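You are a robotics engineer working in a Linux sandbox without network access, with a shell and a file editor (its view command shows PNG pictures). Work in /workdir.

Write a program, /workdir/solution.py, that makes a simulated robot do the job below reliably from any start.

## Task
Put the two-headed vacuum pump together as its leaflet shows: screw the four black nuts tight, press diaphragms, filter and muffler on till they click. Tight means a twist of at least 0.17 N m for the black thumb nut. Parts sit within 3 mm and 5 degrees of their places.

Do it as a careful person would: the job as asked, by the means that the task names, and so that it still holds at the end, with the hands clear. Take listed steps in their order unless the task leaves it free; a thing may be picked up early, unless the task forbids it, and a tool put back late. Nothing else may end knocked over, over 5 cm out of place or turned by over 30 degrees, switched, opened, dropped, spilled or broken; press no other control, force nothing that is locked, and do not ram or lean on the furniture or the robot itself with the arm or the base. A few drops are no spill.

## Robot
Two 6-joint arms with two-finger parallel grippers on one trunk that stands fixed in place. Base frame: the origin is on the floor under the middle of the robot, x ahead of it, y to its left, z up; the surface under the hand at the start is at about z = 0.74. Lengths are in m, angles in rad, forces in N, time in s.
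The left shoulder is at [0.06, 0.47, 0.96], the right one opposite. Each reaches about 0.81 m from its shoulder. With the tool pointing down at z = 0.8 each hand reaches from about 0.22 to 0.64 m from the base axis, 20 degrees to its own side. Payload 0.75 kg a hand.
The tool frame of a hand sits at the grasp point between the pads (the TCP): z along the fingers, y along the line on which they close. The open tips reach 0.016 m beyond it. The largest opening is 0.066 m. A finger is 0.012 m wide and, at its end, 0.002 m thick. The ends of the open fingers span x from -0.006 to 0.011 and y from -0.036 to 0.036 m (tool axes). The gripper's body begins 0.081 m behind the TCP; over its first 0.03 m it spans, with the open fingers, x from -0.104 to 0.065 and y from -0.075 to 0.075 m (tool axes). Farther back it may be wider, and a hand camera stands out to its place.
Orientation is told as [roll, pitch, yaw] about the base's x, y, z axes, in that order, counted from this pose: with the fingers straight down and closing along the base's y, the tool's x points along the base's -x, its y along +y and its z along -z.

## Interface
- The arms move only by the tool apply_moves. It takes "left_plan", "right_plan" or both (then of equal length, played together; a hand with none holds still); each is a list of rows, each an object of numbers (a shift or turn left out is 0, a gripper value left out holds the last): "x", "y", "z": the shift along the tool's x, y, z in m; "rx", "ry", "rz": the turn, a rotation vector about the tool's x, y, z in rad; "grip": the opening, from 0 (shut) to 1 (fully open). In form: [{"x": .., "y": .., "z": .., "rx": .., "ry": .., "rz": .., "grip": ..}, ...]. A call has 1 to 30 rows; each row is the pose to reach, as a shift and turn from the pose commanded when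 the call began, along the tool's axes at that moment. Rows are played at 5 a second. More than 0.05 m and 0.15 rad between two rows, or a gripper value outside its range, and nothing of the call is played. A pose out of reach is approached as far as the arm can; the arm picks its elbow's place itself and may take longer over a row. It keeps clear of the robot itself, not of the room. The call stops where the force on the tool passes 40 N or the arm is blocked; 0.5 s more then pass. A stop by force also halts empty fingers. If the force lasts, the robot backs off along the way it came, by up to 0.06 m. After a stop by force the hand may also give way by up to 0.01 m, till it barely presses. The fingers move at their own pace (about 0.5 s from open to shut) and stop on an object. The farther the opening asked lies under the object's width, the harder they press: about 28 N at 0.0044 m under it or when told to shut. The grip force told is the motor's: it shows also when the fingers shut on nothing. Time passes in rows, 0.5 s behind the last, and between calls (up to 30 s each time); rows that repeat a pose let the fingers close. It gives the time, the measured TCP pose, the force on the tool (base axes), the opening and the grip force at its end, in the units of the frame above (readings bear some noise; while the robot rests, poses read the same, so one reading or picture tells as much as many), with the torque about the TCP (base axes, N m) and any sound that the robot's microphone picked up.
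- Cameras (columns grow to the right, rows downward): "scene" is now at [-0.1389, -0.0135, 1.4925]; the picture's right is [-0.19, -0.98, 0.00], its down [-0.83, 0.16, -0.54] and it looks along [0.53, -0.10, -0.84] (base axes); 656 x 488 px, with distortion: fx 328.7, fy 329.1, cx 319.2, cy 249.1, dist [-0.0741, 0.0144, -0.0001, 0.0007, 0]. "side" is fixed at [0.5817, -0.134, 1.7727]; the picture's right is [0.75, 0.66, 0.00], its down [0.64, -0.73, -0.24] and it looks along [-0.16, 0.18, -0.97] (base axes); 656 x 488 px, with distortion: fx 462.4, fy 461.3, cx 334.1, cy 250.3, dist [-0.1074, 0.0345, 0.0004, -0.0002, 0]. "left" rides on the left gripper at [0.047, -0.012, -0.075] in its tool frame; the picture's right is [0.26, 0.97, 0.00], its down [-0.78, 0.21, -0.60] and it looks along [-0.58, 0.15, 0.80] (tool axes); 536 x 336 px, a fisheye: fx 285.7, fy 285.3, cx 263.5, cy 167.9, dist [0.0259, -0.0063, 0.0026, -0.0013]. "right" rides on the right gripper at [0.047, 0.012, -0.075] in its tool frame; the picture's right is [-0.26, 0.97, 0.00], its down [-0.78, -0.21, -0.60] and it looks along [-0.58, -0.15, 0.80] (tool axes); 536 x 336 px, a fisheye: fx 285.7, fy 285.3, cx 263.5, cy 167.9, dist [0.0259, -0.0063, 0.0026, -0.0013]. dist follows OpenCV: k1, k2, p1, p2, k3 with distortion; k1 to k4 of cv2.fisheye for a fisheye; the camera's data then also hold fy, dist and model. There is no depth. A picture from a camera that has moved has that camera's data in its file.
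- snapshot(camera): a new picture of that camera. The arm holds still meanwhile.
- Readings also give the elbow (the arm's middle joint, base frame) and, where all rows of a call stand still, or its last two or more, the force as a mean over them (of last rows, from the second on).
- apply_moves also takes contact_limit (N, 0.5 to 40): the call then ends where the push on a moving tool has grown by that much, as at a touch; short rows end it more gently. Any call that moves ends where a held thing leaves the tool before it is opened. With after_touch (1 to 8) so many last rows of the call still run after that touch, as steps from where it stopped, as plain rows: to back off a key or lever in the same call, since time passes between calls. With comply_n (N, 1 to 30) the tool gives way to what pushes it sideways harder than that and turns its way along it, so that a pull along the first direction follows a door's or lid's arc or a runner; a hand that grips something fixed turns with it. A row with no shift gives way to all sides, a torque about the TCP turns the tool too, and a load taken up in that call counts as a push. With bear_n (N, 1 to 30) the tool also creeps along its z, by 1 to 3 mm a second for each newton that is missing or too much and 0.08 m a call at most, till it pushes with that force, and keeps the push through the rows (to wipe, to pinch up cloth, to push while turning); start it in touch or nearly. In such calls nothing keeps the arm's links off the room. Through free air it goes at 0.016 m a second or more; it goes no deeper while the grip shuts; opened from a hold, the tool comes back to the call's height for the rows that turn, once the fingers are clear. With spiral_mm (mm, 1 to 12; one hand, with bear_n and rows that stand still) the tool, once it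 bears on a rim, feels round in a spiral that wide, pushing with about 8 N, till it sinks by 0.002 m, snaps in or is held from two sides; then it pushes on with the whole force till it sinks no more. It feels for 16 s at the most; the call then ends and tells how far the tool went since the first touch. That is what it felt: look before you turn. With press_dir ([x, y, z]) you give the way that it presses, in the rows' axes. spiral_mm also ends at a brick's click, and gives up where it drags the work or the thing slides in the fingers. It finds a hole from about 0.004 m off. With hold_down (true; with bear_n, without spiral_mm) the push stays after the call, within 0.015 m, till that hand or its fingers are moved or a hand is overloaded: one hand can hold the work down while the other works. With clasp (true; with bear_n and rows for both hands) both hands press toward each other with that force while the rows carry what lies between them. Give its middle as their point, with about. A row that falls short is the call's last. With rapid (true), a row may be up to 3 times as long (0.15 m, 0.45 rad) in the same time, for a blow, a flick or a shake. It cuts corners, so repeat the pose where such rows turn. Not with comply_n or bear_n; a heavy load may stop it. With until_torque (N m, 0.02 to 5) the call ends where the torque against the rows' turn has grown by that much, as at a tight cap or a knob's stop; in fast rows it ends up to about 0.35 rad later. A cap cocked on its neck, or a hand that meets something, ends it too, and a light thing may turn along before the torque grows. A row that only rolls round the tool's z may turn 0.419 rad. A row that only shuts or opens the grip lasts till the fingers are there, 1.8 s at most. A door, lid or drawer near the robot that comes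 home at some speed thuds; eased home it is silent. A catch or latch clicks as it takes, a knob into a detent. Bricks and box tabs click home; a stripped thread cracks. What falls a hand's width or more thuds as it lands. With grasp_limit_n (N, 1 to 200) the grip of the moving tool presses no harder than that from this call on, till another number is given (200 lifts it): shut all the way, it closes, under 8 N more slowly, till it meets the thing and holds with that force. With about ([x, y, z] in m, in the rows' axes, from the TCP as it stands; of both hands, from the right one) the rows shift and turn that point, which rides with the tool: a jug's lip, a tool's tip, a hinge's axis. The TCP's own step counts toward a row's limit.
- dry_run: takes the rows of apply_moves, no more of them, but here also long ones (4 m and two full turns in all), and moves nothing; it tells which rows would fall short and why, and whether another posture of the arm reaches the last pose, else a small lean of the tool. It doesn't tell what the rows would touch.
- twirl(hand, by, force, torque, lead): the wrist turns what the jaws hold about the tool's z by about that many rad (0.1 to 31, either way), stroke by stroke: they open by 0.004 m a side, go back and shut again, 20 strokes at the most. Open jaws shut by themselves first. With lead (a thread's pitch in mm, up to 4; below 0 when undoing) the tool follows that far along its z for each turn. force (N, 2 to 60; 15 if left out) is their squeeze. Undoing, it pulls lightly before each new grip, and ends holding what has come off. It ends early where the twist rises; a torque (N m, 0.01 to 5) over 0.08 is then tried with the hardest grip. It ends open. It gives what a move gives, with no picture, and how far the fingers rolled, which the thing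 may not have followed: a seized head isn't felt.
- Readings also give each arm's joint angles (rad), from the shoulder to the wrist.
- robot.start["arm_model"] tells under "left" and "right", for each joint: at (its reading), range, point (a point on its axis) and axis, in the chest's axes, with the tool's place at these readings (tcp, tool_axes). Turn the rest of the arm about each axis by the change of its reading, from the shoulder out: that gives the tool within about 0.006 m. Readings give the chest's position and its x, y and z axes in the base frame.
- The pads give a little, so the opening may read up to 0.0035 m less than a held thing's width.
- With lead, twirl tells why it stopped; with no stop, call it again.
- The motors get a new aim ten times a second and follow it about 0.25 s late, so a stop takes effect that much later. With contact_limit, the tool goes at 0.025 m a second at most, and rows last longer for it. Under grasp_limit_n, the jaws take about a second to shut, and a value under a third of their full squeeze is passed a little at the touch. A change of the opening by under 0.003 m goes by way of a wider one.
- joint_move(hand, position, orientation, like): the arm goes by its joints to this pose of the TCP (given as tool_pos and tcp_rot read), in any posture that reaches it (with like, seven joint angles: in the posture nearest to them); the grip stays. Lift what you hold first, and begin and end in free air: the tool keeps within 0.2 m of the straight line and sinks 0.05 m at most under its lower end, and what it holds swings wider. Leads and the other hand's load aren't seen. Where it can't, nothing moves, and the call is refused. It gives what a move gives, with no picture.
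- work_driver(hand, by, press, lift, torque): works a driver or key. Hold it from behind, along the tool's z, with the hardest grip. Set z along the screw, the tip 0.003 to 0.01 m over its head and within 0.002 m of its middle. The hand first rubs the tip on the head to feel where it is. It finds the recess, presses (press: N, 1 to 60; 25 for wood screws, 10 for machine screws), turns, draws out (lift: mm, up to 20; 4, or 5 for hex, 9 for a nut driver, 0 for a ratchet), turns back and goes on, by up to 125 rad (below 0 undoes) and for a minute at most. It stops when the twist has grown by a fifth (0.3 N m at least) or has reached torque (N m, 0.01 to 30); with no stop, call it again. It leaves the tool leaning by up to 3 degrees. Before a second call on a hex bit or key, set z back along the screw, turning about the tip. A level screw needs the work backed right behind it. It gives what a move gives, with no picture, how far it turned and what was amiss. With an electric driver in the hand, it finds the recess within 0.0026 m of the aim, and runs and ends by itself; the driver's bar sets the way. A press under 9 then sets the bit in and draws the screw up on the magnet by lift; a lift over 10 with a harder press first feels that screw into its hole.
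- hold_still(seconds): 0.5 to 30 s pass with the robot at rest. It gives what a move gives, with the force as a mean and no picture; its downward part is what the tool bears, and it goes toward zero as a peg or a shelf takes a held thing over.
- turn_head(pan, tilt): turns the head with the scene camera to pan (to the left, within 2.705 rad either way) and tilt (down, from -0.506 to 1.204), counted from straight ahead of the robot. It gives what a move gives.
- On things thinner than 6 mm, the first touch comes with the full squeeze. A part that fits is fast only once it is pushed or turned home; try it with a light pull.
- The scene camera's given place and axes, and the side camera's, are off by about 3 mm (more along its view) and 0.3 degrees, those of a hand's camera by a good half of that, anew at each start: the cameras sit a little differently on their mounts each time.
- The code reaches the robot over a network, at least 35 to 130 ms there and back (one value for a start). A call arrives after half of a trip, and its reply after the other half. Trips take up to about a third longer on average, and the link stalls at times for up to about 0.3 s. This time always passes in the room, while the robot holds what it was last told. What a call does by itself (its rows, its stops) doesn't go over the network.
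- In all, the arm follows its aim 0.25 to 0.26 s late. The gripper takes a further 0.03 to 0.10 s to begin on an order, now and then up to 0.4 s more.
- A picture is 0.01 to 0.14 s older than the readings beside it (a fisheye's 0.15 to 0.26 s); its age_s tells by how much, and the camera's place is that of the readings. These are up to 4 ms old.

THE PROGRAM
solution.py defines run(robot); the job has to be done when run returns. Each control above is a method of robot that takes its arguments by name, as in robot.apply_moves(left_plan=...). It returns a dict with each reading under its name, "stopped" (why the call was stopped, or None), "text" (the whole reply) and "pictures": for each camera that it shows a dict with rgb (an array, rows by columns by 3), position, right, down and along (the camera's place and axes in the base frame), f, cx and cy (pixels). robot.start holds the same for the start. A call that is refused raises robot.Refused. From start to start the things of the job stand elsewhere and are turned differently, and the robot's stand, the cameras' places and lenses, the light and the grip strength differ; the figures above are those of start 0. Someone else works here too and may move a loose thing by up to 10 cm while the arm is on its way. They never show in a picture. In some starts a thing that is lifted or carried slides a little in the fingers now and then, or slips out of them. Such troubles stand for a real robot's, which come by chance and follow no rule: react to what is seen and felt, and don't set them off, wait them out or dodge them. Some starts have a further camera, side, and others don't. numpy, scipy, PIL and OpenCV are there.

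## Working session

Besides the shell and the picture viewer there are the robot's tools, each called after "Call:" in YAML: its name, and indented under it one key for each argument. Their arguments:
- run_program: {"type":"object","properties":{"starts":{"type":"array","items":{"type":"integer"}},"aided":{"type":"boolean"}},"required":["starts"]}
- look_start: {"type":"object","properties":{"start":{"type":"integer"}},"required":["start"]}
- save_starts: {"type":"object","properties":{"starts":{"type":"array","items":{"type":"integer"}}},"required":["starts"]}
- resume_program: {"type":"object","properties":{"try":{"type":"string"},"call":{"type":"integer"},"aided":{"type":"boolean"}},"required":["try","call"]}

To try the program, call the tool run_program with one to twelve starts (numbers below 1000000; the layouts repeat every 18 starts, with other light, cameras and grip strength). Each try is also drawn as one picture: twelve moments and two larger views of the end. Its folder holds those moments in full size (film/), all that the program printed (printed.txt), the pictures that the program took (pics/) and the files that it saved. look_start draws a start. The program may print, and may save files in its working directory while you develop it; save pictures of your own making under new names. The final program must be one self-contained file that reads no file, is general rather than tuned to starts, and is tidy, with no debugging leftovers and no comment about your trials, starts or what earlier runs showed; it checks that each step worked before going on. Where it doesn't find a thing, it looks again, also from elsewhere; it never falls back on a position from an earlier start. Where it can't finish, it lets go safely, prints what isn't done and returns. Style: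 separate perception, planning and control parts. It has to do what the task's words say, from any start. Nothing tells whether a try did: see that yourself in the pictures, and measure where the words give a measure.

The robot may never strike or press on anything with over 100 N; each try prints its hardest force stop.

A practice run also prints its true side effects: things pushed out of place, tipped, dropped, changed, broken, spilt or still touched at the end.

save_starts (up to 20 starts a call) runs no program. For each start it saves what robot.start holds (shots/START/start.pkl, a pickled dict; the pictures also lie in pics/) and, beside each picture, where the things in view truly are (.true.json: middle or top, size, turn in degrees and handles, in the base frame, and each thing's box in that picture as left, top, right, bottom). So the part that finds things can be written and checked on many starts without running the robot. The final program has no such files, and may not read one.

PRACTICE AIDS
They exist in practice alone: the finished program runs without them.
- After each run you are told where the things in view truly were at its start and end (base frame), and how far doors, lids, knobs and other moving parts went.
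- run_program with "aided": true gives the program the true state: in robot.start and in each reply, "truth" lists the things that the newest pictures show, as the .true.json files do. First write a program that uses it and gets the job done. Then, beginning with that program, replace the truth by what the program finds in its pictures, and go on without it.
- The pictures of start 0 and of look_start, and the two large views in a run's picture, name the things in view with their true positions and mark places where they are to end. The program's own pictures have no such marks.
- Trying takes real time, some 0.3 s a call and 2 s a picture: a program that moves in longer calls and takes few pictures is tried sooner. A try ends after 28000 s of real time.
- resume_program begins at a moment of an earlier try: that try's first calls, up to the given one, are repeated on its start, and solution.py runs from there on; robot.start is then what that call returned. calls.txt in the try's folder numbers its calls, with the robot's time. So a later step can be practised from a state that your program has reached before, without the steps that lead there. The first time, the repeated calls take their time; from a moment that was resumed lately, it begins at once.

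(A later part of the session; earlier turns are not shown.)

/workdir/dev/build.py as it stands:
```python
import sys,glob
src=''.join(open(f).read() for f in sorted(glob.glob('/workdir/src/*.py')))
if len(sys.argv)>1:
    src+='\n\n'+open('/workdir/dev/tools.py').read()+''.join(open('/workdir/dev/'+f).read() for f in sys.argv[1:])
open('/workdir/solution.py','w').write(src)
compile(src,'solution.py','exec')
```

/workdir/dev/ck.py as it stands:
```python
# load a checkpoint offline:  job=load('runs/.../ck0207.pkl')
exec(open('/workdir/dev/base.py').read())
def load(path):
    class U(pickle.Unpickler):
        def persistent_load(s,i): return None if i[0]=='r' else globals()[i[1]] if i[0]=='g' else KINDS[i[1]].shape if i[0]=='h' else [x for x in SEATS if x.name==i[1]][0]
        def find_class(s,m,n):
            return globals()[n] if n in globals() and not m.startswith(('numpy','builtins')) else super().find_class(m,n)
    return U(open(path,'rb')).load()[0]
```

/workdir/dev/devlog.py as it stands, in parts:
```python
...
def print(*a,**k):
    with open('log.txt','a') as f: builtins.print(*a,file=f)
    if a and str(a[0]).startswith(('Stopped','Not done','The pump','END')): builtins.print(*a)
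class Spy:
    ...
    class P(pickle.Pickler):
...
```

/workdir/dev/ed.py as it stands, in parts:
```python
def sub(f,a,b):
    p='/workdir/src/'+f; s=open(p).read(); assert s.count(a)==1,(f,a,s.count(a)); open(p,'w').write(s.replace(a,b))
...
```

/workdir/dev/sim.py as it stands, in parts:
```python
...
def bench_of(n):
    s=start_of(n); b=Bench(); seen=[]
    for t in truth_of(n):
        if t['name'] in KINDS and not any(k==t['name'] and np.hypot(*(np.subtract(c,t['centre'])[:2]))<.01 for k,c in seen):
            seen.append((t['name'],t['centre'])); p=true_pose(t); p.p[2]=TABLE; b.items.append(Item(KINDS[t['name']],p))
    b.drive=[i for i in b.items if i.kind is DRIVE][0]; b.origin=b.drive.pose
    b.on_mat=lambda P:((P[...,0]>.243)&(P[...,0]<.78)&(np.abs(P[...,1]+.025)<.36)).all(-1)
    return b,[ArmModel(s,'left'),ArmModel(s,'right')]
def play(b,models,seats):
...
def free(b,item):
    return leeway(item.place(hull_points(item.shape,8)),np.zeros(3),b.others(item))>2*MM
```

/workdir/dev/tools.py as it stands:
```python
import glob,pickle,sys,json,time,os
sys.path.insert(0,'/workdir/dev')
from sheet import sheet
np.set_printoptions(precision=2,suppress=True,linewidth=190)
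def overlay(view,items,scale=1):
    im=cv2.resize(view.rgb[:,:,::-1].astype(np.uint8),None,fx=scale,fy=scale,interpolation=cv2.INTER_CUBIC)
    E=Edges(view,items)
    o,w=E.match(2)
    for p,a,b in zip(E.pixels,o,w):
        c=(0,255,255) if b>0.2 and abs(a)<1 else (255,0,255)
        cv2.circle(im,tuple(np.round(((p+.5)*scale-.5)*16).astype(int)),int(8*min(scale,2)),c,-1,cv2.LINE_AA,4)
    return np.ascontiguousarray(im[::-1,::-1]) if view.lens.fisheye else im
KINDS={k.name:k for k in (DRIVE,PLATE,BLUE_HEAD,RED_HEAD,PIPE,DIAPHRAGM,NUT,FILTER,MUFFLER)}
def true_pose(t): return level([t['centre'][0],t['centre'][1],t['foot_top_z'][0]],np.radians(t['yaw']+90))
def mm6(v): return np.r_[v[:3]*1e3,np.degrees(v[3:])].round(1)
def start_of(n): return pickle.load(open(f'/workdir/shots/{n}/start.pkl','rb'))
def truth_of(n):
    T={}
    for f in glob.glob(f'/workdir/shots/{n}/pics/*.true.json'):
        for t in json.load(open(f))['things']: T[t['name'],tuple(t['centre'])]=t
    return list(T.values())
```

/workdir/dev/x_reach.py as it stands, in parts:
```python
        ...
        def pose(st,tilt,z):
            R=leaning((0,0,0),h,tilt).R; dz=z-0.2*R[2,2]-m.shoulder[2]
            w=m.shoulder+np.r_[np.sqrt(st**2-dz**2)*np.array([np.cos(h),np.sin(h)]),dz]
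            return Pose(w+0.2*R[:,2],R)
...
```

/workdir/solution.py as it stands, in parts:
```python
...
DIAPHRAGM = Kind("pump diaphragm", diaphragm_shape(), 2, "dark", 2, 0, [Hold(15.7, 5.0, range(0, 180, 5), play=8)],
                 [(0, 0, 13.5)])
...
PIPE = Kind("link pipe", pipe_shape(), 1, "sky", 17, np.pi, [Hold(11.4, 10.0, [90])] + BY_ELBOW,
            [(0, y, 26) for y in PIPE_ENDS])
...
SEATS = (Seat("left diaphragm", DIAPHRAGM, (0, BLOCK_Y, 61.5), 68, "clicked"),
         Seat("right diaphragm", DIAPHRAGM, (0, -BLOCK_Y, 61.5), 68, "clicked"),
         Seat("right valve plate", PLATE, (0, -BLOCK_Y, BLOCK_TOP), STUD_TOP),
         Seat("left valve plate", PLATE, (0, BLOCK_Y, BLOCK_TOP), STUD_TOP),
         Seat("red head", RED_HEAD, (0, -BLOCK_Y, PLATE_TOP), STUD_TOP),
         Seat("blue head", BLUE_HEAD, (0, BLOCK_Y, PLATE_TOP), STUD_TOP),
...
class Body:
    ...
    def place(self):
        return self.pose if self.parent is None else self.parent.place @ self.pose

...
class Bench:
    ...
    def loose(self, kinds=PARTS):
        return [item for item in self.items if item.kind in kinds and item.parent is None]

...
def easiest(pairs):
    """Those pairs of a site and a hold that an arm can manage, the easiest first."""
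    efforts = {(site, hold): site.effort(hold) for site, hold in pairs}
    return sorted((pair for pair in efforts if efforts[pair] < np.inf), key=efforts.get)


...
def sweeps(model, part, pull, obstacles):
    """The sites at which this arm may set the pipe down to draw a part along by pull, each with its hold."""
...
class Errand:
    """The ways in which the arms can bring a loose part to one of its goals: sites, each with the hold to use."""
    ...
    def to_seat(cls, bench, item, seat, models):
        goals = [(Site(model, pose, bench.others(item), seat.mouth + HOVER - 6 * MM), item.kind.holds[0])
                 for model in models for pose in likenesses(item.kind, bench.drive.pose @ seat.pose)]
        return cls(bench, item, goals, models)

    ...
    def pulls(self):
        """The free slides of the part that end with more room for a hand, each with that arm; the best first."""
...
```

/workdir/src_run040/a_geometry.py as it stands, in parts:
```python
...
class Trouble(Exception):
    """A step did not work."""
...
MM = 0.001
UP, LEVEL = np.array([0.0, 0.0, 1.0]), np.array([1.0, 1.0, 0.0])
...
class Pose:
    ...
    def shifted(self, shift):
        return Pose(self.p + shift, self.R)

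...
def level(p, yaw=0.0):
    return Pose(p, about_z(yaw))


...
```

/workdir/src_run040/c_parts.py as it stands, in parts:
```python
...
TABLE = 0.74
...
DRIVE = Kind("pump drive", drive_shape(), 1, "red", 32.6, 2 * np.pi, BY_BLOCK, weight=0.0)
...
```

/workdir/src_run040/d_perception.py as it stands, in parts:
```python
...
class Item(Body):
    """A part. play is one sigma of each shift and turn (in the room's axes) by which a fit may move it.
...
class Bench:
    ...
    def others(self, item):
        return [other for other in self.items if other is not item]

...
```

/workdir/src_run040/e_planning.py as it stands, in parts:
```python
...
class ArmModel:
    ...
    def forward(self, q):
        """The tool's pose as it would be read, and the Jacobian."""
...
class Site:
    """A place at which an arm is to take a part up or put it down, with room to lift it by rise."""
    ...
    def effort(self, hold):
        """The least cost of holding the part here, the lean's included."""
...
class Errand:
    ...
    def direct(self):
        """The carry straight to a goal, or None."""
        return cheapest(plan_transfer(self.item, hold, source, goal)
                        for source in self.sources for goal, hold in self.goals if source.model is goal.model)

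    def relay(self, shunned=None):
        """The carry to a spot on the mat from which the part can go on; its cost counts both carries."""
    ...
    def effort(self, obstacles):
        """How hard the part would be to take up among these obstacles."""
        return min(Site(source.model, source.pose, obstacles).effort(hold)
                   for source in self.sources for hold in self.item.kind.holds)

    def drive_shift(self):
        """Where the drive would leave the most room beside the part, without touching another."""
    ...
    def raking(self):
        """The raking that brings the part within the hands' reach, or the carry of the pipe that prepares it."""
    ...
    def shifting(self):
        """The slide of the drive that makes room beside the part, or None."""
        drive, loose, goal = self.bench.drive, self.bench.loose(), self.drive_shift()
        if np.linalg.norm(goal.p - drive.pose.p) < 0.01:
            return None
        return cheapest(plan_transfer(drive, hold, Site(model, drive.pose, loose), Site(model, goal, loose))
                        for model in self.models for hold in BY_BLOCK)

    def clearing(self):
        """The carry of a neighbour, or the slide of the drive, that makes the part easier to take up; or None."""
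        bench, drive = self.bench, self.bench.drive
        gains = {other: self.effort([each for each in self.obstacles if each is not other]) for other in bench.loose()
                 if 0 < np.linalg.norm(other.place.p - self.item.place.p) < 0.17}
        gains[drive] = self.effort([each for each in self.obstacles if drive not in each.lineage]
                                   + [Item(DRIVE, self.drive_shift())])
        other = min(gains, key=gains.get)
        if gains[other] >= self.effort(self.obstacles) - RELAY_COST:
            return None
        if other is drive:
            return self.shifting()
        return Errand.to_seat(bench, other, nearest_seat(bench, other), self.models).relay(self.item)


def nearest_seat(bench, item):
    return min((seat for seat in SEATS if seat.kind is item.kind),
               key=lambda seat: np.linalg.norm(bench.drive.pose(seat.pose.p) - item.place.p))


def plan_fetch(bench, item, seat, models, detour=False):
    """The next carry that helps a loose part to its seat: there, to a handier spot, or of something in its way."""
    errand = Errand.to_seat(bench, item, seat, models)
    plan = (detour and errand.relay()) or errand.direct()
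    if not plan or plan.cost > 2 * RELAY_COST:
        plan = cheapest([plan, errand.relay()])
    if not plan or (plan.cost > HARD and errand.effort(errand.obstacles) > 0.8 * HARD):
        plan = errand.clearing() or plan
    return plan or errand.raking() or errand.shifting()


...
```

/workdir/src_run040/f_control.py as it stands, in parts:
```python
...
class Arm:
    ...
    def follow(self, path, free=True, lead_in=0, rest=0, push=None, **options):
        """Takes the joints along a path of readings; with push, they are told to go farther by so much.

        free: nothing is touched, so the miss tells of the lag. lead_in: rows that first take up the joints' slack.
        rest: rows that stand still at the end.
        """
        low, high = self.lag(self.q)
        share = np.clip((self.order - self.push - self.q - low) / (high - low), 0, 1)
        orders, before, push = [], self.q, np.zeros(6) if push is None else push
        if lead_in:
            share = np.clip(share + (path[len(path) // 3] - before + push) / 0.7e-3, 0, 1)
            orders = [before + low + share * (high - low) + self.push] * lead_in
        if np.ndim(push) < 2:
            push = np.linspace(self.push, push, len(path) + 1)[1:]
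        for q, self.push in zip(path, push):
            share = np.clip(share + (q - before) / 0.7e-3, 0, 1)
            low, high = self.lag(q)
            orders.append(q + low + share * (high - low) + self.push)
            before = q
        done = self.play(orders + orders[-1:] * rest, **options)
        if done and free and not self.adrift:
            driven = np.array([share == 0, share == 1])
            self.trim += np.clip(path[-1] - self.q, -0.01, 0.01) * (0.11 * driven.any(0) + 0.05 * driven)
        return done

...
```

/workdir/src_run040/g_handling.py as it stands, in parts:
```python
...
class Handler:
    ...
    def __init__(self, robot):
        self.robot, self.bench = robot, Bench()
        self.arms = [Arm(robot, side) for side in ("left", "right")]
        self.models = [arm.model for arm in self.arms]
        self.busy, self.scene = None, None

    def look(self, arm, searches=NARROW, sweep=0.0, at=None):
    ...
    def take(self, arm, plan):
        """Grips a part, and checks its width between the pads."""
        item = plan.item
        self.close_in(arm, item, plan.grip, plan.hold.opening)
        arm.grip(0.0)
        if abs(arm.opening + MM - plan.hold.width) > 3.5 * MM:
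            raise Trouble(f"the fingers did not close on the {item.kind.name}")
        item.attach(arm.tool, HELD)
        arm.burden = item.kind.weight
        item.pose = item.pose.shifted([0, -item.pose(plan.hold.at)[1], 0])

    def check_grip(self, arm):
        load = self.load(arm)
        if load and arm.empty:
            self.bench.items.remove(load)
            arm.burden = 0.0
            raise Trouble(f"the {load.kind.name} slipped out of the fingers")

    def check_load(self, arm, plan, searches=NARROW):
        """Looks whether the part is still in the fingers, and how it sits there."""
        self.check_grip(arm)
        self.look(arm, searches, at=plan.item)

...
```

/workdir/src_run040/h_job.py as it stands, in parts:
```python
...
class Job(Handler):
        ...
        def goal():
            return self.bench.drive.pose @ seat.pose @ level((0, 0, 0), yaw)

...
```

```bash
cd /workdir; grep -n -B14 -A14 "something lies" runs/040_start123/log.txt | cut -c1-250; grep -n -B6 -A10 "call 511" runs/040_start121/log.txt | cut -c1-250
```

```text
94-    press c172 3 [  0.4 -70.7  98.9] F [ -9. -10.   1.]
95-    feel_round c173 0.0015 [  0.1 -70.5  89.9] F [14. 11.  3.]
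96-    press c175 1.5 [  0.4 -71.   77.3] F [ 1. -0.  6.]
97- look v0178 t251.1 r B0.88 jump [-0.4 -0.1 -1.3 -0.1 -0.1  0. ] head223:0.9 | grip  at [ -0.3 -71.1  75.8  -0.1   0.2  -0.1] TRUE [ -1. -71.  76.] yaw 0 tilt 0 h25
98-== CHECKPOINT 178 t251.1 cpu26 wall479 secure red head
99-== CHECKPOINT 178 t251.1 cpu37 wall498 blue head: blue pump head from [ 557. -308.] R cost 15 tilt 8 hold 0 to [325. -40. 740.]
100- look v0182 t267.1 r B0.78 jump [ 0.7 -0.6 -0.7 -0.1 -0.  -0. ] 
101-    PLACE head 238 0.89 0.77 0.98 1.00
102- look v0184 t268.7 r B0.75 jump [ 0.1 -0.  -0.1  0.   0.1  0. ] 
103-    PLACE head 302 0.90 0.80 0.97 1.00
104- look v0187 t271.0 r B0.75 jump [ 0.  -0.  -0.1 -0.   0.  -0. ] 
105-    PLACE head 324 0.86 0.80 0.97 1.00
106- look v0190 t274.6 r B0.74 jump [-0.1 -0.  -0.1 -0.   0.   0. ] head132:0.1 | grip [ 5.1  0.  19.3] at [  19.3 -283.1   20.4    0.4   -0.5    7.5] 
107- look v0194 t283.0 r B0.74 jump [ 0.1 -0.5  0.  -0.   0.  -0.2] driv72:0.6 head134:0.0 | grip [ 5.1  0.  19.3] at [-213.8  -16.1   19.     0.3   -0.1  -50. ] TRUE [-229.  -24.    0.] yaw -50 tilt 0 h25
108:blue head: something lies where the blue pump head was to go; trying again.
109- look v0199 t293.1 r B0.75 jump [-0.1 -0.  -0.2 -0.   0.  -0. ] head131:0.0 | grip [ 5.1  0.  19.3] at [  18.1 -286.9   16.4   -0.    -0.1    7.5] 
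110-    press c201 0.0 [  24.3 -284.5   15.6] F [-8. -3.  6.]
111- look v0204 t299.9 r B0.78 jump [ 0.6 -0.3 -0.5 -0.1 -0.1 -0. ]  | NEW blue pump head [ 565.23 -330.53] | GONE blue pump head [ 563.81 -305.84]
112-== CHECKPOINT 204 t299.9 cpu50 wall582 blue head: blue pump head from [ 565. -331.] R cost 15 tilt 8 hold 0 to [325. -40. 740.]
113- look v0207 t311.8 r B0.75 jump [-0.  -0.1  0.2  0.   0.   0. ] 
114-    PLACE head 236 0.91 0.79 0.98 1.00
115- look v0209 t313.4 r B0.75 jump [ 0.1 -0.  -0.3 -0.   0.   0. ] 
116-    PLACE head 295 0.88 0.79 0.98 1.00
117- look v0211 t314.7 r B0.75 jump [ 0.   0.   1.  -0.  -0.1 -0. ] 
118-    PLACE head 317 0.84 0.79 0.98 1.00
119- look v0216 t319.7 r B0.75 jump [-0.1  0.  -0.4 -0.   0.1  0. ] head305:0.9 | grip [ 4.8 -0.3 16.7] at [  25.9 -306.8   16.3    0.2    0.2    7.2] 
120- look v0220 t328.0 r B0.75 jump [ 0.   0.   0.3 -0.  -0.  -0. ] head305:0.9 | grip [ 4.9 -0.3 16.6] at [-214.4  -17.1   16.3   -0.1    0.   -50. ] TRUE [-215.  -16.   16.] yaw -50 tilt 0 h25
121-    press c222 0.0 [-214.3  -17.7   -0.1] F [ 6. 11.  8.]
122- look v0225 t334.6 r B0.86 jump [-0.3 -0.2  0.3  0.1  0.1 -0.1] 
277- look v0503 t799.4 l B0.79 jump [ 0.1 -0.2  0.9  0.1  0.1 -0. ] plat51:0.5 nut60:0.8 | grip  at [ -40.    70.1   93.6    0.     0.1 -168.1] TRUE [-40.  70.  94.] yaw 24 tilt 0 h15
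278-    PLACE nut 60 0.82 0.70 0.92 1.00
279- look v0505 t801.3 l B0.75 jump [-0.3 -0.2 -0.   0.  -0.   0. ] plat46:0.7 plat63:0.5 nut73:0.8 | grip  at [ -40.    70.1   93.7    0.     0.1 -168.1] TRUE [-40.  70.  94.] yaw 24 tilt 0 h15
280-    PLACE nut 73 0.75 0.75 0.92 1.00
281- look v0508 t803.6 l B0.75 jump [-0.   0.   0.2  0.1 -0.   0. ] plat51:0.6 plat68:0.5 nut83:0.7 | grip  at [ -40.    70.1   93.7    0.     0.1 -168.1] TRUE [-40.  70.  94.] yaw 24 tilt 0 h15
282-    PLACE nut 83 0.75 0.79 0.93 1.00
283:   ! call 511 t=806.7 stopped in row 1 (left hand): the force on the tool passed its limit at 40 N (the readings are from after the stop); the commanded pose is now the measured one ['stopped in row 1 (left hand): the force on the tool passed its
284-  TURNER l width 144 tilt12
285-  stroke c512 g22 w23.4 sq6.2 twist 0.10 miss [ 1.5  0.7 -2. ] over -2017.0 z93.7
286- look v0514 t811.0 l B0.82 jump [ 0.3 -0.2  0.5 -0.1 -0.2 -0.1] plat39:0.5 nut79:0.8 | grip  at [ -40.    70.1   93.4    0.     0.1 -168.1] TRUE [-40.  71.  94.] yaw -122 tilt 0 h15
287-  stroke c515 g22 w23.2 sq3.8 twist 0.09 miss [ 0.6 -0.3 -3.1] over -1886.0 z93.4
288-  stroke c516 g22 w23.1 sq6.3 twist 0.11 miss [ 0.7 -0.1 -4.4] over -1745.0 z93.0
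289-  stroke c517 g22 w23.6 sq6.7 twist 0.08 miss [ 0.6  0.6 -4. ] over -1604.0 z92.6
290-  stroke c518 g22 w23.0 sq3.6 twist 0.09 miss [ 0.4 -0.4 -3.5] over -1467.0 z92.2
291-  stroke c519 g22 w23.5 sq6.4 twist 0.05 miss [ 0.8  0.5 -3.9] over -1324.0 z91.8
292- look v0521 t840.2 l B0.80 jump [ 0.1  0.1  0.   0.  -0.   0. ] driv88:0.7 plat49:0.5 nut81:0.9 | grip  at [ -40.1   70.1   91.4    0.     0.1 -168.1] TRUE [-40.  71.  92.] yaw -94 tilt 0 h15
293-  stroke c522 g22 w23.8 sq6.6 twist 0.11 miss [ 0.5  0.3 -3.4] over -1186.0 z91.4
```

```bash
cd /workdir; grep -n -B8 -A12 "look v0141" runs/039_start100/log.txt | cut -c1-250; grep -n -B3 -A12 "look v0820" runs/040_start113/log.txt | cut -c1-220
```

```text
66-== CHECKPOINT 125 t178.8 cpu39 wall294 left valve plate: valve plate from [551. 149.] L cost 6 tilt 28 hold 0 to [541.  50. 806.]
67- look v0130 t188.7 l B0.67 jump [-0.6  1.3 -0.7  0.  -0.1 -0.1] driv51:0.6
68-    PLACE plate 236 1.00 0.71 0.99 1.00
69- look v0132 t190.4 l B0.64 jump [-0.   0.4 -0.1 -0.1 -0.  -0. ] driv37:0.5
70-    PLACE plate 307 0.98 0.79 0.99 0.93
71- look v0135 t192.8 l B0.64 jump [-0.   0.2  0.2  0.1 -0.  -0. ] driv35:0.5
72-    PLACE plate 341 0.97 0.83 1.00 0.63
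73- look v0138 t195.8 l B0.61 jump [ 0.  -0.1 -0.  -0.   0.  -0. ] driv43:0.5 plat315:1.0 | grip [ 6.9  0.1 19.3] at [ 12.4 170.1  15.5  -0.8  -0.5   1.3] TRUE [ 13. 168.  14.] yaw 2 tilt 1 h12
74: look v0141 t200.2 l B0.71 jump [-0.8  0.3  0.7  0.1 -0.2  0. ] driv167:0.5 plat318:0.2 | grip [ 6.9  0.1 19.3] at [ -2.9  70.1 121.1  -0.3  -0.3  -0.2] TRUE [ -4.  69. 103.] yaw 0 tilt 11 h29
75- look v0143 t202.6 l B0.81 jump [-0.4 -0.4  0.1 -0.1  0.1  0. ] plat315:0.8 | grip [10.4  0.  26.2] at [  1.3  68.1 100.5  -0.9  -0.3   0.1] TRUE [  2.  68. 100.] yaw 0 tilt 1 h10
76-    settle c144 True [  0.3  69.7 101.3] F [ 6. -5. -8.]
77-    press c146 3 [-1.9 71.8 87.7] F [ 2. -1.  3.]
78-   ! call 147 t=207.9 stopped in row 4 (left hand): the held thing left the tool; the commanded pose is now the measured one ['stopped in row 4 (left hand): the held thing left the tool; the commanded pose is now the measured one']
79-    press c148 1.5 [-6.6 70.6 67.4] F [-2.  3. -1.]
80- look v0151 t211.7 l B0.85 jump [ 0.1  0.  -0.4  0.   0.1 -0.1] plat177:1.0 diap44:0.5 diap26:0.6 | grip  at [-0.  70.4 66.5 -0.2 -0.1  0.5] TRUE [ 0. 70. 66.] yaw 1 tilt 0 h10
81-== CHECKPOINT 151 t211.7 cpu43 wall358 secure left valve plate
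82-== CHECKPOINT 151 t211.7 cpu51 wall368 red head: red pump head from [531. 241.] L cost 11 tilt 16 hold 0 to [325. -80. 740.]
83-  ANCHOR c152 l adriftTrue miss [ -4.1   3.7 -16.3] st0.482
84- look v0155 t225.0 l B0.77 jump [ 0.1 -0.2 -0.9 -0.1 -0.2  0.1] 
85-    PLACE head 236 0.91 0.75 0.97 1.00
86- look v0157 t226.6 l B0.75 jump [ 0.1 -0.1 -0.2  0.1 -0.1 -0. ] 
461- look v0811 t1423.6 r B0.75 jump [-0.2 -0.2 -0.2 -0.1 -0.1  0.1] 
462-    PLACE muffler 108 0.81 0.97 0.98 1.00
463- look v0816 t1428.3 r B0.58 jump [ 0.1  0.2  0.2  0.  -0.1 -0.1] plat35:0.2 muff54:0.8 | grip [ 6.5 -0.  28.4] at [-177.8   21.5   17.7    0.2    0.    -0. ] TRUE [-177.   23.   17.] yaw -7 tilt 0 h31
464: look v0820 t1434.4 r B0.78 jump [ 0.1 -0.  -0.1  0.1  0.1 -0. ] plat73:0.6 muff51:0.4 | grip [ 6.5 -0.  28.4] at [  0.3 -86.  122.2  -0.   -0.1 -11.9] TRUE [  1. -85. 122.] yaw -19 tilt 1 h31
465- look v0822 t1436.5 r B0.78 jump [ 0.2  0.1  0.1  0.  -0.   0. ] plat90:0.6 muff58:0.5 nut59:0.6 | grip [ 6.6 -0.2 28.3] at [ -0.9 -87.  104.3   0.    0.  -11.9] TRUE [ -1. -86. 103.] yaw -19 tilt 0 h31
466-    settle c823 True [  0.3 -86.1 102.5] F [4. 2. 3.]
467-    press c825 3 [ -1.1 -87.8  95.3] F [-16. -12.   1.]
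468-   ! call 826 t=1441.9 None ['heard: snap']
469-    press c827 1.5 [ -0.7 -87.6  91.5] F [7. 5. 9.]
470- look v0830 t1446.2 r B0.70 jump [-0.  -0.1  0.1 -0.  -0.1  0. ] plat92:0.5 head169:0.7 muff93:0.5 | grip  at [ -0.  -86.2  89.8  -0.   -0.  -11.9] TRUE [ -1. -86.  91.] yaw -19 tilt 0 h31
471-== CHECKPOINT 830 t1446.2 cpu117 wall3230 secure exhaust muffler
472-The pump is put together.
473-END calls 832 t 1450.8 cpu 117.284424938
```

```bash
cd /workdir; cat dev/ed.py; cat > /tmp/e1.py <<'E'
import sys; sys.path.insert(0,'dev')
from ed import *
sub('src/f_control.py','''        if done and free and not self.adrift:
''','''        held_up = self.model.forward(self.q)[1][2] @ (self.q - path[-1]) > 6 * MM
        if done and free and not self.adrift and not held_up:
''')
sub('src/g_handling.py','''        self.busy, self.scene = None, None
''','''        self.busy, self.scene, self.gripped = None, None, 0.0
''')
sub('src/g_handling.py','''        arm.burden = item.kind.weight
        item.pose = item.pose.shifted([0, -item.pose(plan.hold.at)[1], 0])

    def check_grip(self, arm):
        load = self.load(arm)
''','''        arm.burden = item.kind.weight
        self.note_grip(arm, item, plan.hold)

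    def note_grip(self, arm, item, hold):
        """Keeps the width of the grip, whose middle now lies midway between the pads."""
        self.gripped, item.pose = arm.opening, item.pose.shifted([0, -item.pose(hold.at)[1], 0])

    def check_grip(self, arm):
        """Feels by the opening whether the part has left the fingers, or has slid down till they caught it anew."""
        load = self.load(arm)
''')
sub('src/g_handling.py','''            raise Trouble(f"the {load.kind.name} slipped out of the fingers")
''','''            raise Trouble(f"the {load.kind.name} slipped out of the fingers")
        if load and arm.opening < self.gripped - 8 * MM:
            load.pose = load.pose.shifted(-0.016 * UP @ arm.tool.pose.R)
            self.note_grip(arm, load, min(load.kind.holds, key=lambda hold: abs(hold.width - arm.opening)))
            raise Trouble(f"the {load.kind.name} has slid down in the fingers")
''')
E
python3 /tmp/e1.py; sed -n 1,143p src/a_geometry.py; cat dev/t16.py dev/sim.py
```

```text
def sub(f,a,b):
    p='/workdir/src/'+f; s=open(p).read(); assert s.count(a)==1,(f,a,s.count(a)); open(p,'w').write(s.replace(a,b))
def cut(f,a,b,new):
    """replace from the start of a up to (not including) b"""
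    p='/workdir/src/'+f; s=open(p).read(); assert s.count(a)==1,(f,a,s.count(a)); i=s.index(a); j=s.index(b,i+1) if b else len(s); open(p,'w').write(s[:i]+new+s[j:])
"""Assembles the two-headed vacuum pump in the order of its leaflet.

The parts are found by fitting their shapes to the pictures. Every fine move is
measured in the hand's own camera, since the arm's readings are too coarse for it.
"""
import cv2
import numpy as np
from scipy.spatial.transform import Rotation


class Trouble(Exception):
    """A step did not work."""


# ======================================================================
# Geometry
# ======================================================================

MM = 0.001
UP, LEVEL = np.array([0.0, 0.0, 1.0]), np.array([1.0, 1.0, 0.0])
TOOL_DOWN = np.diag([-1.0, 1.0, -1.0])


def turn(vector):
    """The rotation matrix of a rotation vector."""
    return cv2.Rodrigues(np.array(vector, float))[0]


def turn_vector(matrix):
    return Rotation.from_matrix(matrix).as_rotvec()


def about_z(angle):
    return turn([0.0, 0.0, angle])


def unit(v):
    v = np.asarray(v, float)
    return v / np.maximum(np.linalg.norm(v, axis=-1, keepdims=True), 1e-12)


def wrap(angle, period=2 * np.pi):
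    return (angle + period / 2) % period - period / 2


class Pose:
    """A rigid frame: rotation R and position p."""

    def __init__(self, p=(0, 0, 0), R=None):
        self.p = np.array(p, float)
        self.R = np.eye(3) if R is None else np.array(R, float)

    def __matmul__(self, other):
        return Pose(self.p + self.R @ other.p, self.R @ other.R)

    def __call__(self, points):
        return np.asarray(points, float) @ self.R.T + self.p

    @property
    def inv(self):
        return Pose(-self.R.T @ self.p, self.R.T)

    @property
    def yaw(self):
        return np.arctan2(self.R[1, 0] - self.R[0, 1], self.R[0, 0] + self.R[1, 1])

    @property
    def lean(self):
        return np.arccos(np.clip(self.R[2, 2], -1, 1))

    def shifted(self, shift):
        return Pose(self.p + shift, self.R)

    def moved(self, step):
        """Shifted by step[:3] and turned about its origin by step[3:], in the parent's axes."""
        return Pose(self.p + step[:3], turn(step[3:]) @ self.R)

    def step_to(self, other):
        return np.r_[other.p - self.p, turn_vector(other.R @ self.R.T)]

    def swung(self, centre, vector):
        R = turn(vector)
        return Pose(centre + R @ (self.p - centre), R @ self.R)


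def level(p, yaw=0.0):
    return Pose(p, about_z(yaw))


def leaning(p, heading, tilt):
    """A tool at p that points down, and by tilt towards heading."""
    return Pose(p, about_z(heading) @ turn([0, -tilt, 0]) @ TOOL_DOWN)


def span(a, b):
    """How far two poses are apart, with the turn counted as a length."""
    step = a.step_to(b)
    return np.linalg.norm(step[:3]) + 0.15 * np.linalg.norm(step[3:])


def orthonormal(matrix):
    u, _, v = np.linalg.svd(matrix)
    return u @ v


class Lens:
    """Maps points in a camera's axes to pixels and back."""

    def __init__(self, picture):
        self.focal = np.array([picture["f"], picture.get("fy", picture["f"])])
        self.centre = np.array([picture["cx"], picture["cy"]])
        self.dist = np.array(picture.get("dist", np.zeros(5)), float)
        self.fisheye = picture.get("model") == "fisheye"
        self.matrix = np.array([[self.focal[0], 0, self.centre[0]], [0, self.focal[1], self.centre[1]], [0, 0, 1]])

    def project(self, points):
        """The pixels at which these points show."""
        xy, z, k = points[..., :2], points[..., 2:], self.dist
        if self.fisheye:
            r = np.maximum(np.linalg.norm(xy, axis=-1, keepdims=True), 1e-9)
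            a = np.minimum(np.arctan2(r, z), 1.5)
            s = a * a
            flat = xy / r * a * (1 + s * (k[0] + s * (k[1] + s * (k[2] + s * k[3]))))
        else:
            flat = np.clip(xy / np.maximum(z, 1e-6), -2, 2)
            x, y = flat[..., :1], flat[..., 1:]
            s = x * x + y * y
            skew = np.concatenate([2 * k[2] * x * y + k[3] * (s + 2 * x * x),
                                   2 * k[3] * x * y + k[2] * (s + 2 * y * y)], -1)
            flat = flat * (1 + s * (k[0] + s * (k[1] + s * k[4]))) + skew
        return flat * self.focal + self.centre

    def rays(self, pixels):
        """The unit rays through these pixels."""
        pixels = np.asarray(pixels, float)
        undo = cv2.fisheye.undistortPoints if self.fisheye else cv2.undistortPoints
        flat = undo(np.ascontiguousarray(pixels).reshape(-1, 1, 2), self.matrix, self.dist).reshape(pixels.shape)
        return unit(np.concatenate([flat, np.ones_like(flat[..., :1])], -1))


def camera_pose(picture):
    return Pose(picture["position"], orthonormal(np.column_stack([picture[k] for k in ("right", "down", "along")])))

# offline: a diaphragm moved to behind the drive
exec(open('/workdir/dev/sim.py').read())
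from multiprocessing import Pool
def case(a):
    n,k=a; rng=np.random.default_rng(n*100+k); b,models=bench_of(n); t0=time.time()
    ds=sorted(b.loose([DIAPHRAGM]),key=lambda i:-i.place.p[1])
    if len(ds)<2: return a,'two not known',[]
    it=ds[k%2]; p0=it.pose
    for _ in range(200):
        h=rng.uniform(0,2*np.pi); it.pose=p0.shifted(rng.uniform(.07,.1)*np.array([np.cos(h),np.sin(h),0]))
        if free(b,it) and it.pose.p[0]<.69 and abs(it.pose.p[1]-b.drive.pose.p[1])<.075 and it.pose.p[0]>.58: break
    else: return a,'no place',[]
    where=(it.pose.p[:2]*1e3).round()
    return a,where,play(b,models,SEATS[:2])+[f'{time.time()-t0:.0f}s']
if __name__=='__main__':
    with Pool(int(os.environ.get('NP',2))) as P:
        for r in P.imap(case,[(n,k) for k in range(int(sys.argv[1]),int(sys.argv[2])) for n in range(18)]): print(r[0],r[1],*r[2],flush=True)
# offline: play the planner's carries on a bench made from the truth
exec(open('/workdir/dev/ck.py').read())
def bench_of(n):
    s=start_of(n); b=Bench(); seen=[]
    for t in truth_of(n):
        if t['name'] in KINDS and not any(k==t['name'] and np.hypot(*(np.subtract(c,t['centre'])[:2]))<.01 for k,c in seen):
            seen.append((t['name'],t['centre'])); p=true_pose(t); p.p[2]=TABLE; b.items.append(Item(KINDS[t['name']],p))
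    b.drive=[i for i in b.items if i.kind is DRIVE][0]; b.origin=b.drive.pose
    b.on_mat=lambda P:((P[...,0]>.243)&(P[...,0]<.78)&(np.abs(P[...,1]+.025)<.36)).all(-1)
    return b,[ArmModel(s,'left'),ArmModel(s,'right')]
def play(b,models,seats):
    story=[]
    for seat in seats:
        place=b.drive.pose(seat.pose.p*[1,3,1])
        for _ in range(8):
            parts=sorted(b.loose([seat.kind]),key=lambda i:np.linalg.norm(i.place.p-place))
            if not parts: break
            plan=next(filter(None,(plan_fetch(b,i,seat,models) for i in parts)),None)
            if plan is None: return story+['FAIL '+seat.name]
            tag=f"{plan.item.kind.name.split()[-1][:4]}{'LR'[plan.model is models[1]]}{plan.cost:.0f}"
            if isinstance(plan,Raking):
                plan.part.pose=plan.part.pose.shifted(plan.pull-.017*unit(plan.pull)); story.append(f'RAKE-{tag}{(plan.part.pose.p[:2]*1e3).round()}')
            elif plan.item is b.drive: b.drive.pose=plan.goal; story.append(f'SHIFT{((plan.goal.p-b.origin.p)[:2]*1e3).round()}')
            elif plan.is_relay: plan.item.pose=plan.goal; story.append('relay-'+tag)
            else: plan.item.pose=plan.goal; plan.item.attach(b.drive,FITTED); story.append(tag); break
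        else: return story+['LOOP '+seat.name]
    return story
def free(b,item):
    return leeway(item.place(hull_points(item.shape,8)),np.zeros(3),b.others(item))>2*MMTraceback (most recent call last):
  File "/tmp/e1.py", line 3, in <module>
    sub('src/f_control.py','''        if done and free and not self.adrift:
    ~~~^^^^^^^^^^^^^^^^^^^^^^^^^^^^^^^^^^^^^^^^^^^^^^^^^^^^^^^^^^^^^^^^^^^^
    ''','''        held_up = self.model.forward(self.q)[1][2] @ (self.q - path[-1]) > 6 * MM
    ^^^^^^^^^^^^^^^^^^^^^^^^^^^^^^^^^^^^^^^^^^^^^^^^^^^^^^^^^^^^^^^^^^^^^^^^^^^^^^^^^^^^^^^^
            if done and free and not self.adrift and not held_up:
            ^^^^^^^^^^^^^^^^^^^^^^^^^^^^^^^^^^^^^^^^^^^^^^^^^^^^^
    ''')
    ^^^^
  File "/workdir/dev/ed.py", line 2, in sub
    p='/workdir/src/'+f; s=open(p).read(); assert s.count(a)==1,(f,a,s.count(a)); open(p,'w').write(s.replace(a,b))
                           ~~~~^^^
FileNotFoundError: [Errno 2] No such file or directory: '/workdir/src/src/f_control.py'
```

```bash
cd /workdir; sed -i "s#'src/#'#" /tmp/e1.py; python3 /tmp/e1.py && python3 dev/build.py devlog.py && python3 -c "import ast;ast.parse(open('solution.py').read())"; awk 'length>120' src/*.py
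cat > dev/t18.py <<'E'
exec(open('/workdir/dev/sim.py').read())
n,k=0,1; rng=np.random.default_rng(n*100+k); b,models=bench_of(n)
ds=sorted(b.loose([DIAPHRAGM]),key=lambda i:-i.place.p[1]); it=ds[k%2]; p0=it.pose
for _ in range(200):
    h=rng.uniform(0,2*np.pi); it.pose=p0.shifted(rng.uniform(.07,.1)*np.array([np.cos(h),np.sin(h),0]))
    if free(b,it) and it.pose.p[0]<.69 and abs(it.pose.p[1]-b.drive.pose.p[1])<.075 and it.pose.p[0]>.58: break
for i in b.items: print(i.kind.name,(i.place.p*1e3).round(),round(np.degrees(i.place.yaw)))
print(play(b,models,SEATS[:2]))
for i in b.items: print(i.kind.name,(i.place.p*1e3).round(),round(np.degrees(i.place.yaw)))
e=Errand.to_seat(b,it,SEATS[1],models); P=e.pulls(); print(len(P),[(m is models[1],(p*1e3).round()) for m,p in P[:20]])
pipe=b.loose([PIPE])[0]
for m,p in P[:48]:
    S=sweeps(m,it,p,[o for o in e.obstacles if o is not pipe]); print(m is models[1],(p*1e3).round(),len(S),len(easiest(S)))
E
export OMP_NUM_THREADS=1 OPENBLAS_NUM_THREADS=1; time python3 dev/t18.py
```

```text
valve plate [576. 180. 740.] 10
blue pump head [ 501. -281.  740.] 21
valve plate [ 539. -185.  740.] 3
red pump head [451. 224. 740.] -2
link pipe [443. -18. 740.] 0
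pump diaphragm [668. 145. 740.] 0
black thumb nut [367.  70. 740.] -24
black thumb nut [449. 145. 740.] 33
pump diaphragm [631. -17. 740.] -26
black thumb nut [ 361. -104.  740.] 13
black thumb nut [ 425. -155.  740.] 0
inlet filter [ 649. -210.  740.] -14
exhaust muffler [664. 228. 740.] 32
pump drive [540. -25. 740.] 0
['diapL9', 'SHIFT[-30.  15.]', 'FAIL right diaphragm']
valve plate [576. 180. 740.] 10
blue pump head [ 501. -281.  740.] 21
valve plate [ 539. -185.  740.] 3
red pump head [451. 224. 740.] -2
link pipe [443. -18. 740.] 0
pump diaphragm [510.  60. 802.] -40
black thumb nut [367.  70. 740.] -24
black thumb nut [449. 145. 740.] 33
pump diaphragm [631. -17. 740.] -26
black thumb nut [ 361. -104.  740.] 13
black thumb nut [ 425. -155.  740.] 0
inlet filter [ 649. -210.  740.] -14
exhaust muffler [664. 228. 740.] 32
pump drive [510. -10. 740.] 0
180 [(True, array([   0., -115.,    0.])), (False, array([  0., 135.,   0.])), (True, array([  17., -135.,    0.])), (True, array([  17., -115.,    0.])), (True, array([  0., -95.,   0.])), (True, array([   0., -135.,    0.])), (True, array([  33., -155.,    0.])), (True, array([   0., -155.,    0.])), (True, array([  17., -155.,    0.])), (True, array([ -17., -135.,    0.])), (True, array([  34., -135.,    0.])), (False, array([-17., 135.,   0.])), (False, array([ 17., 155.,   0.])), (True, array([ -17., -115.,    0.])), (False, array([  0., 155.,   0.])), (False, array([-17., 155.,   0.])), (True, array([ 18., -95.,   0.])), (False, array([  0., 115.,   0.])), (False, array([ 17., 135.,   0.])), (True, array([  0., -75.,   0.]))]
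True [   0. -115.    0.] 6 2
False [  0. 135.   0.] 10 4
True [  17. -135.    0.] 2 0
True [  17. -115.    0.] 4 0
True [  0. -95.   0.] 10 2
True [   0. -135.    0.] 6 2
True [  33. -155.    0.] 0 0
True [   0. -155.    0.] 6 2
True [  17. -155.    0.] 2 0
True [ -17. -135.    0.] 6 6
True [  34. -135.    0.] 0 0
False [-17. 135.   0.] 10 4
False [ 17. 155.   0.] 6 0
True [ -17. -115.    0.] 8 6
False [  0. 155.   0.] 8 4
False [-17. 155.   0.] 2 0
True [ 18. -95.   0.] 8 0
False [  0. 115.   0.] 10 4
False [ 17. 135.   0.] 10 2
True [  0. -75.   0.] 10 4
True [-18. -95.   0.] 10 6
True [  50. -154.    0.] 2 0
False [-17. 115.   0.] 10 4
True [-19. -75.   0.] 10 6
True [  34. -114.    0.] 4 0
False [ 33. 155.   0.] 8 0
True [ 19. -75.   0.] 8 4
False [ 17. 115.   0.] 10 2
True [  50. -134.    0.] 2 0
False [-34. 135.   0.] 10 4
True [ -34. -114.    0.] 10 6
True [  0. -55.   0.] 10 4
False [ 0. 95.  0.] 10 4
True [ 35. -94.   0.] 8 2
True [-20. -54.   0.] 10 6
False [-18.  95.   0.] 10 4
False [ 34. 135.   0.] 8 2
True [  66. -154.    0.] 2 0
True [  51. -114.    0.] 2 0
True [ 20. -54.   0.] 8 6
False [-34. 114.   0.] 10 4
True [-35. -94.   0.] 10 6
False [18. 95.  0.] 10 2
False [ 50. 154.   0.] 4 0
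False [ 0. 75.  0.] 10 4
True [ 37. -73.   0.] 8 4
True [-39. -52.   0.] 8 6
True [-37. -73.   0.] 10 6
real	1m55.800s
user	1m55.615s
sys	0m0.060s
```

```bash
cd /workdir; cat > dev/t18.py <<'E'
exec(open('/workdir/dev/sim.py').read())
n,k=0,1; rng=np.random.default_rng(n*100+k); b,models=bench_of(n)
ds=sorted(b.loose([DIAPHRAGM]),key=lambda i:-i.place.p[1]); it=ds[k%2]; p0=it.pose
it.pose=level([.631,-.017,TABLE])
print(play(b,models,SEATS[:1]))
def rep():
    e=Errand.to_seat(b,it,SEATS[1],models)
    print('effort',e.effort(e.obstacles),'shifted',e.effort([each for each in e.obstacles if b.drive not in each.lineage]+[Item(DRIVE,e.drive_shift())]),(e.drive_shift().p*1e3).round())
    print('direct',e.direct(),'relay',e.relay(),'clear',e.clearing())
    r=e.raking(); print('rake',r and (type(r),r.cost,r.goal.p))
    pipe=b.loose([PIPE])[0]
    for m in models:
        print([Site(m,pipe.place,b.others(pipe)).effort(h) for h in PIPE.holds])
    return e
e=rep()
b.drive.pose=e.drive_shift()
rep()
E
export OMP_NUM_THREADS=1 OPENBLAS_NUM_THREADS=1; time python3 dev/t18.py
```

```text
['diapL9']
effort inf shifted inf [510. -10. 740.]
direct None relay None clear None
rake None
[np.float64(1.7259354663176025), np.float64(3.897306899549767), np.float64(0.6962055907885898)]
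[np.float64(0.6082114598677133), np.float64(1.248768830740271), np.float64(2.1394669034395886)]
effort inf shifted inf [510. -10. 740.]
direct None relay None clear None
rake None
[inf, inf, inf]
[inf, inf, inf]
real	1m17.206s
user	1m17.146s
sys	0m0.044s
```

```bash
cd /workdir; cat > dev/t18.py <<'E'
exec(open('/workdir/dev/sim.py').read())
n,k=0,1; rng=np.random.default_rng(n*100+k); b,models=bench_of(n)
ds=sorted(b.loose([DIAPHRAGM]),key=lambda i:-i.place.p[1]); it=ds[k%2]; p0=it.pose
it.pose=level([.631,-.017,TABLE])
print(play(b,models,SEATS[:1]))
e=Errand.to_seat(b,it,SEATS[1],models); P=e.pulls(); 
pipe=b.loose([PIPE])[0]
for m,p in P[:48]:
    S=sweeps(m,it,p,[o for o in e.obstacles if o is not pipe]); print(m is models[1],(p*1e3).round(),len(S),len(easiest(S)),end='; ')
E
export OMP_NUM_THREADS=1 OPENBLAS_NUM_THREADS=1; time python3 dev/t18.py
```

```text
['diapL9']
True [  17. -155.    0.] 0 0; True [  33. -155.    0.] 0 0; False [  0. 135.   0.] 6 0; False [ 17. 155.   0.] 2 0; False [  0. 155.   0.] 4 0; True [   0. -155.    0.] 2 0; True [  34. -135.    0.] 0 0; True [  17. -135.    0.] 0 0; False [-17. 155.   0.] 2 0; False [ 17. 135.   0.] 6 0; True [  50. -154.    0.] 2 0; False [ 33. 155.   0.] 4 0; True [   0. -135.    0.] 2 0; True [  17. -115.    0.] 2 0; True [  34. -114.    0.] 2 0; True [  50. -134.    0.] 2 0; False [ 34. 135.   0.] 6 0; True [   0. -115.    0.] 2 0; False [  0. 115.   0.] 6 0; True [  66. -154.    0.] 2 0; True [  51. -114.    0.] 2 0; True [ 35. -94.   0.] 4 0; False [ 50. 154.   0.] 2 0; False [ 17. 115.   0.] 6 0; True [ 18. -95.   0.] 6 0; True [  0. -95.   0.] 6 0; False [ 34. 114.   0.] 6 0; True [  67. -133.    0.] 4 0; True [ 52. -93.   0.] 4 0; False [ 50. 134.   0.] 6 0; True [ 37. -73.   0.] 4 0; True [ 19. -75.   0.]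 6 0; True [  68. -113.    0.] 4 0; False [ 66. 154.   0.] 4 0; True [  0. -75.   0.] 6 0; False [ 0. 95.  0.] 6 0; False [18. 95.  0.] 6 0; True [ 54. -72.   0.] 4 0; False [35. 94.  0.] 6 0; False [ 51. 114.   0.] 6 0; True [ 39. -52.   0.] 4 0; True [ 20. -54.   0.] 4 0; True [ 69. -92.   0.] 4 0; False [ 67. 133.   0.] 6 0; True [  0. -55.   0.] 6 0; False [52. 93.  0.] 4 0; True [ 56. -50.   0.] 2 0; False [37. 73.  0.] 6 0; 
real	0m17.493s
user	0m17.414s
sys	0m0.064s
```

```bash
cd /workdir; cat > /tmp/e2.py <<'E'
import sys; sys.path.insert(0,'dev')
from ed import *
sub('e_planning.py','''        if other is drive:
            return self.shifting()
        return Errand.to_seat(bench, other, nearest_seat(bench, other), self.models).relay(self.item)
''','''        return self.shifting() if other is drive else self.removal(other, self.item)

    def removal(self, other, shunned):
        """The carry of another part to a spot well away from the shunned one, or None."""
        return Errand.to_seat(self.bench, other, nearest_seat(self.bench, other), self.models).relay(shunned)

    def opening_up(self):
        """The slide of the drive that makes room for raking; first the pipe is carried off, if that would hem it in."""
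        drive = self.bench.drive
        near = [pipe for pipe in self.bench.loose([PIPE]) if np.linalg.norm(pipe.place.p - drive.place.p) < 0.14]
        return (near and self.removal(near[0], drive)) or self.shifting()
''')
sub('e_planning.py','errand.raking() or errand.shifting()','errand.raking() or errand.opening_up()')
E
python3 /tmp/e2.py; python3 dev/build.py devlog.py; head -20 dev/ck.py
cat > dev/t18.py <<'E'
exec(open('/workdir/dev/sim.py').read())
for p in ([.631,-.017],[.64,-.03]):
    b,models=bench_of(0)
    ds=sorted(b.loose([DIAPHRAGM]),key=lambda i:-i.place.p[1]); it=ds[1]
    it.pose=level([*p,TABLE]); t=time.time()
    print(play(b,models,SEATS),time.time()-t,flush=True)
E
export OMP_NUM_THREADS=1 OPENBLAS_NUM_THREADS=1; (python3 dev/t18.py > /tmp/t18.txt 2>&1 &)
```

```text
# load a checkpoint offline:  job=load('runs/.../ck0207.pkl')
exec(open('/workdir/dev/base.py').read())
def load(path):
    class U(pickle.Unpickler):
        def persistent_load(s,i): return None if i[0]=='r' else globals()[i[1]] if i[0]=='g' else KINDS[i[1]].shape if i[0]=='h' else [x for x in SEATS if x.name==i[1]][0]
        def find_class(s,m,n):
            return globals()[n] if n in globals() and not m.startswith(('numpy','builtins')) else super().find_class(m,n)
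    return U(open(path,'rb')).load()[0]
```

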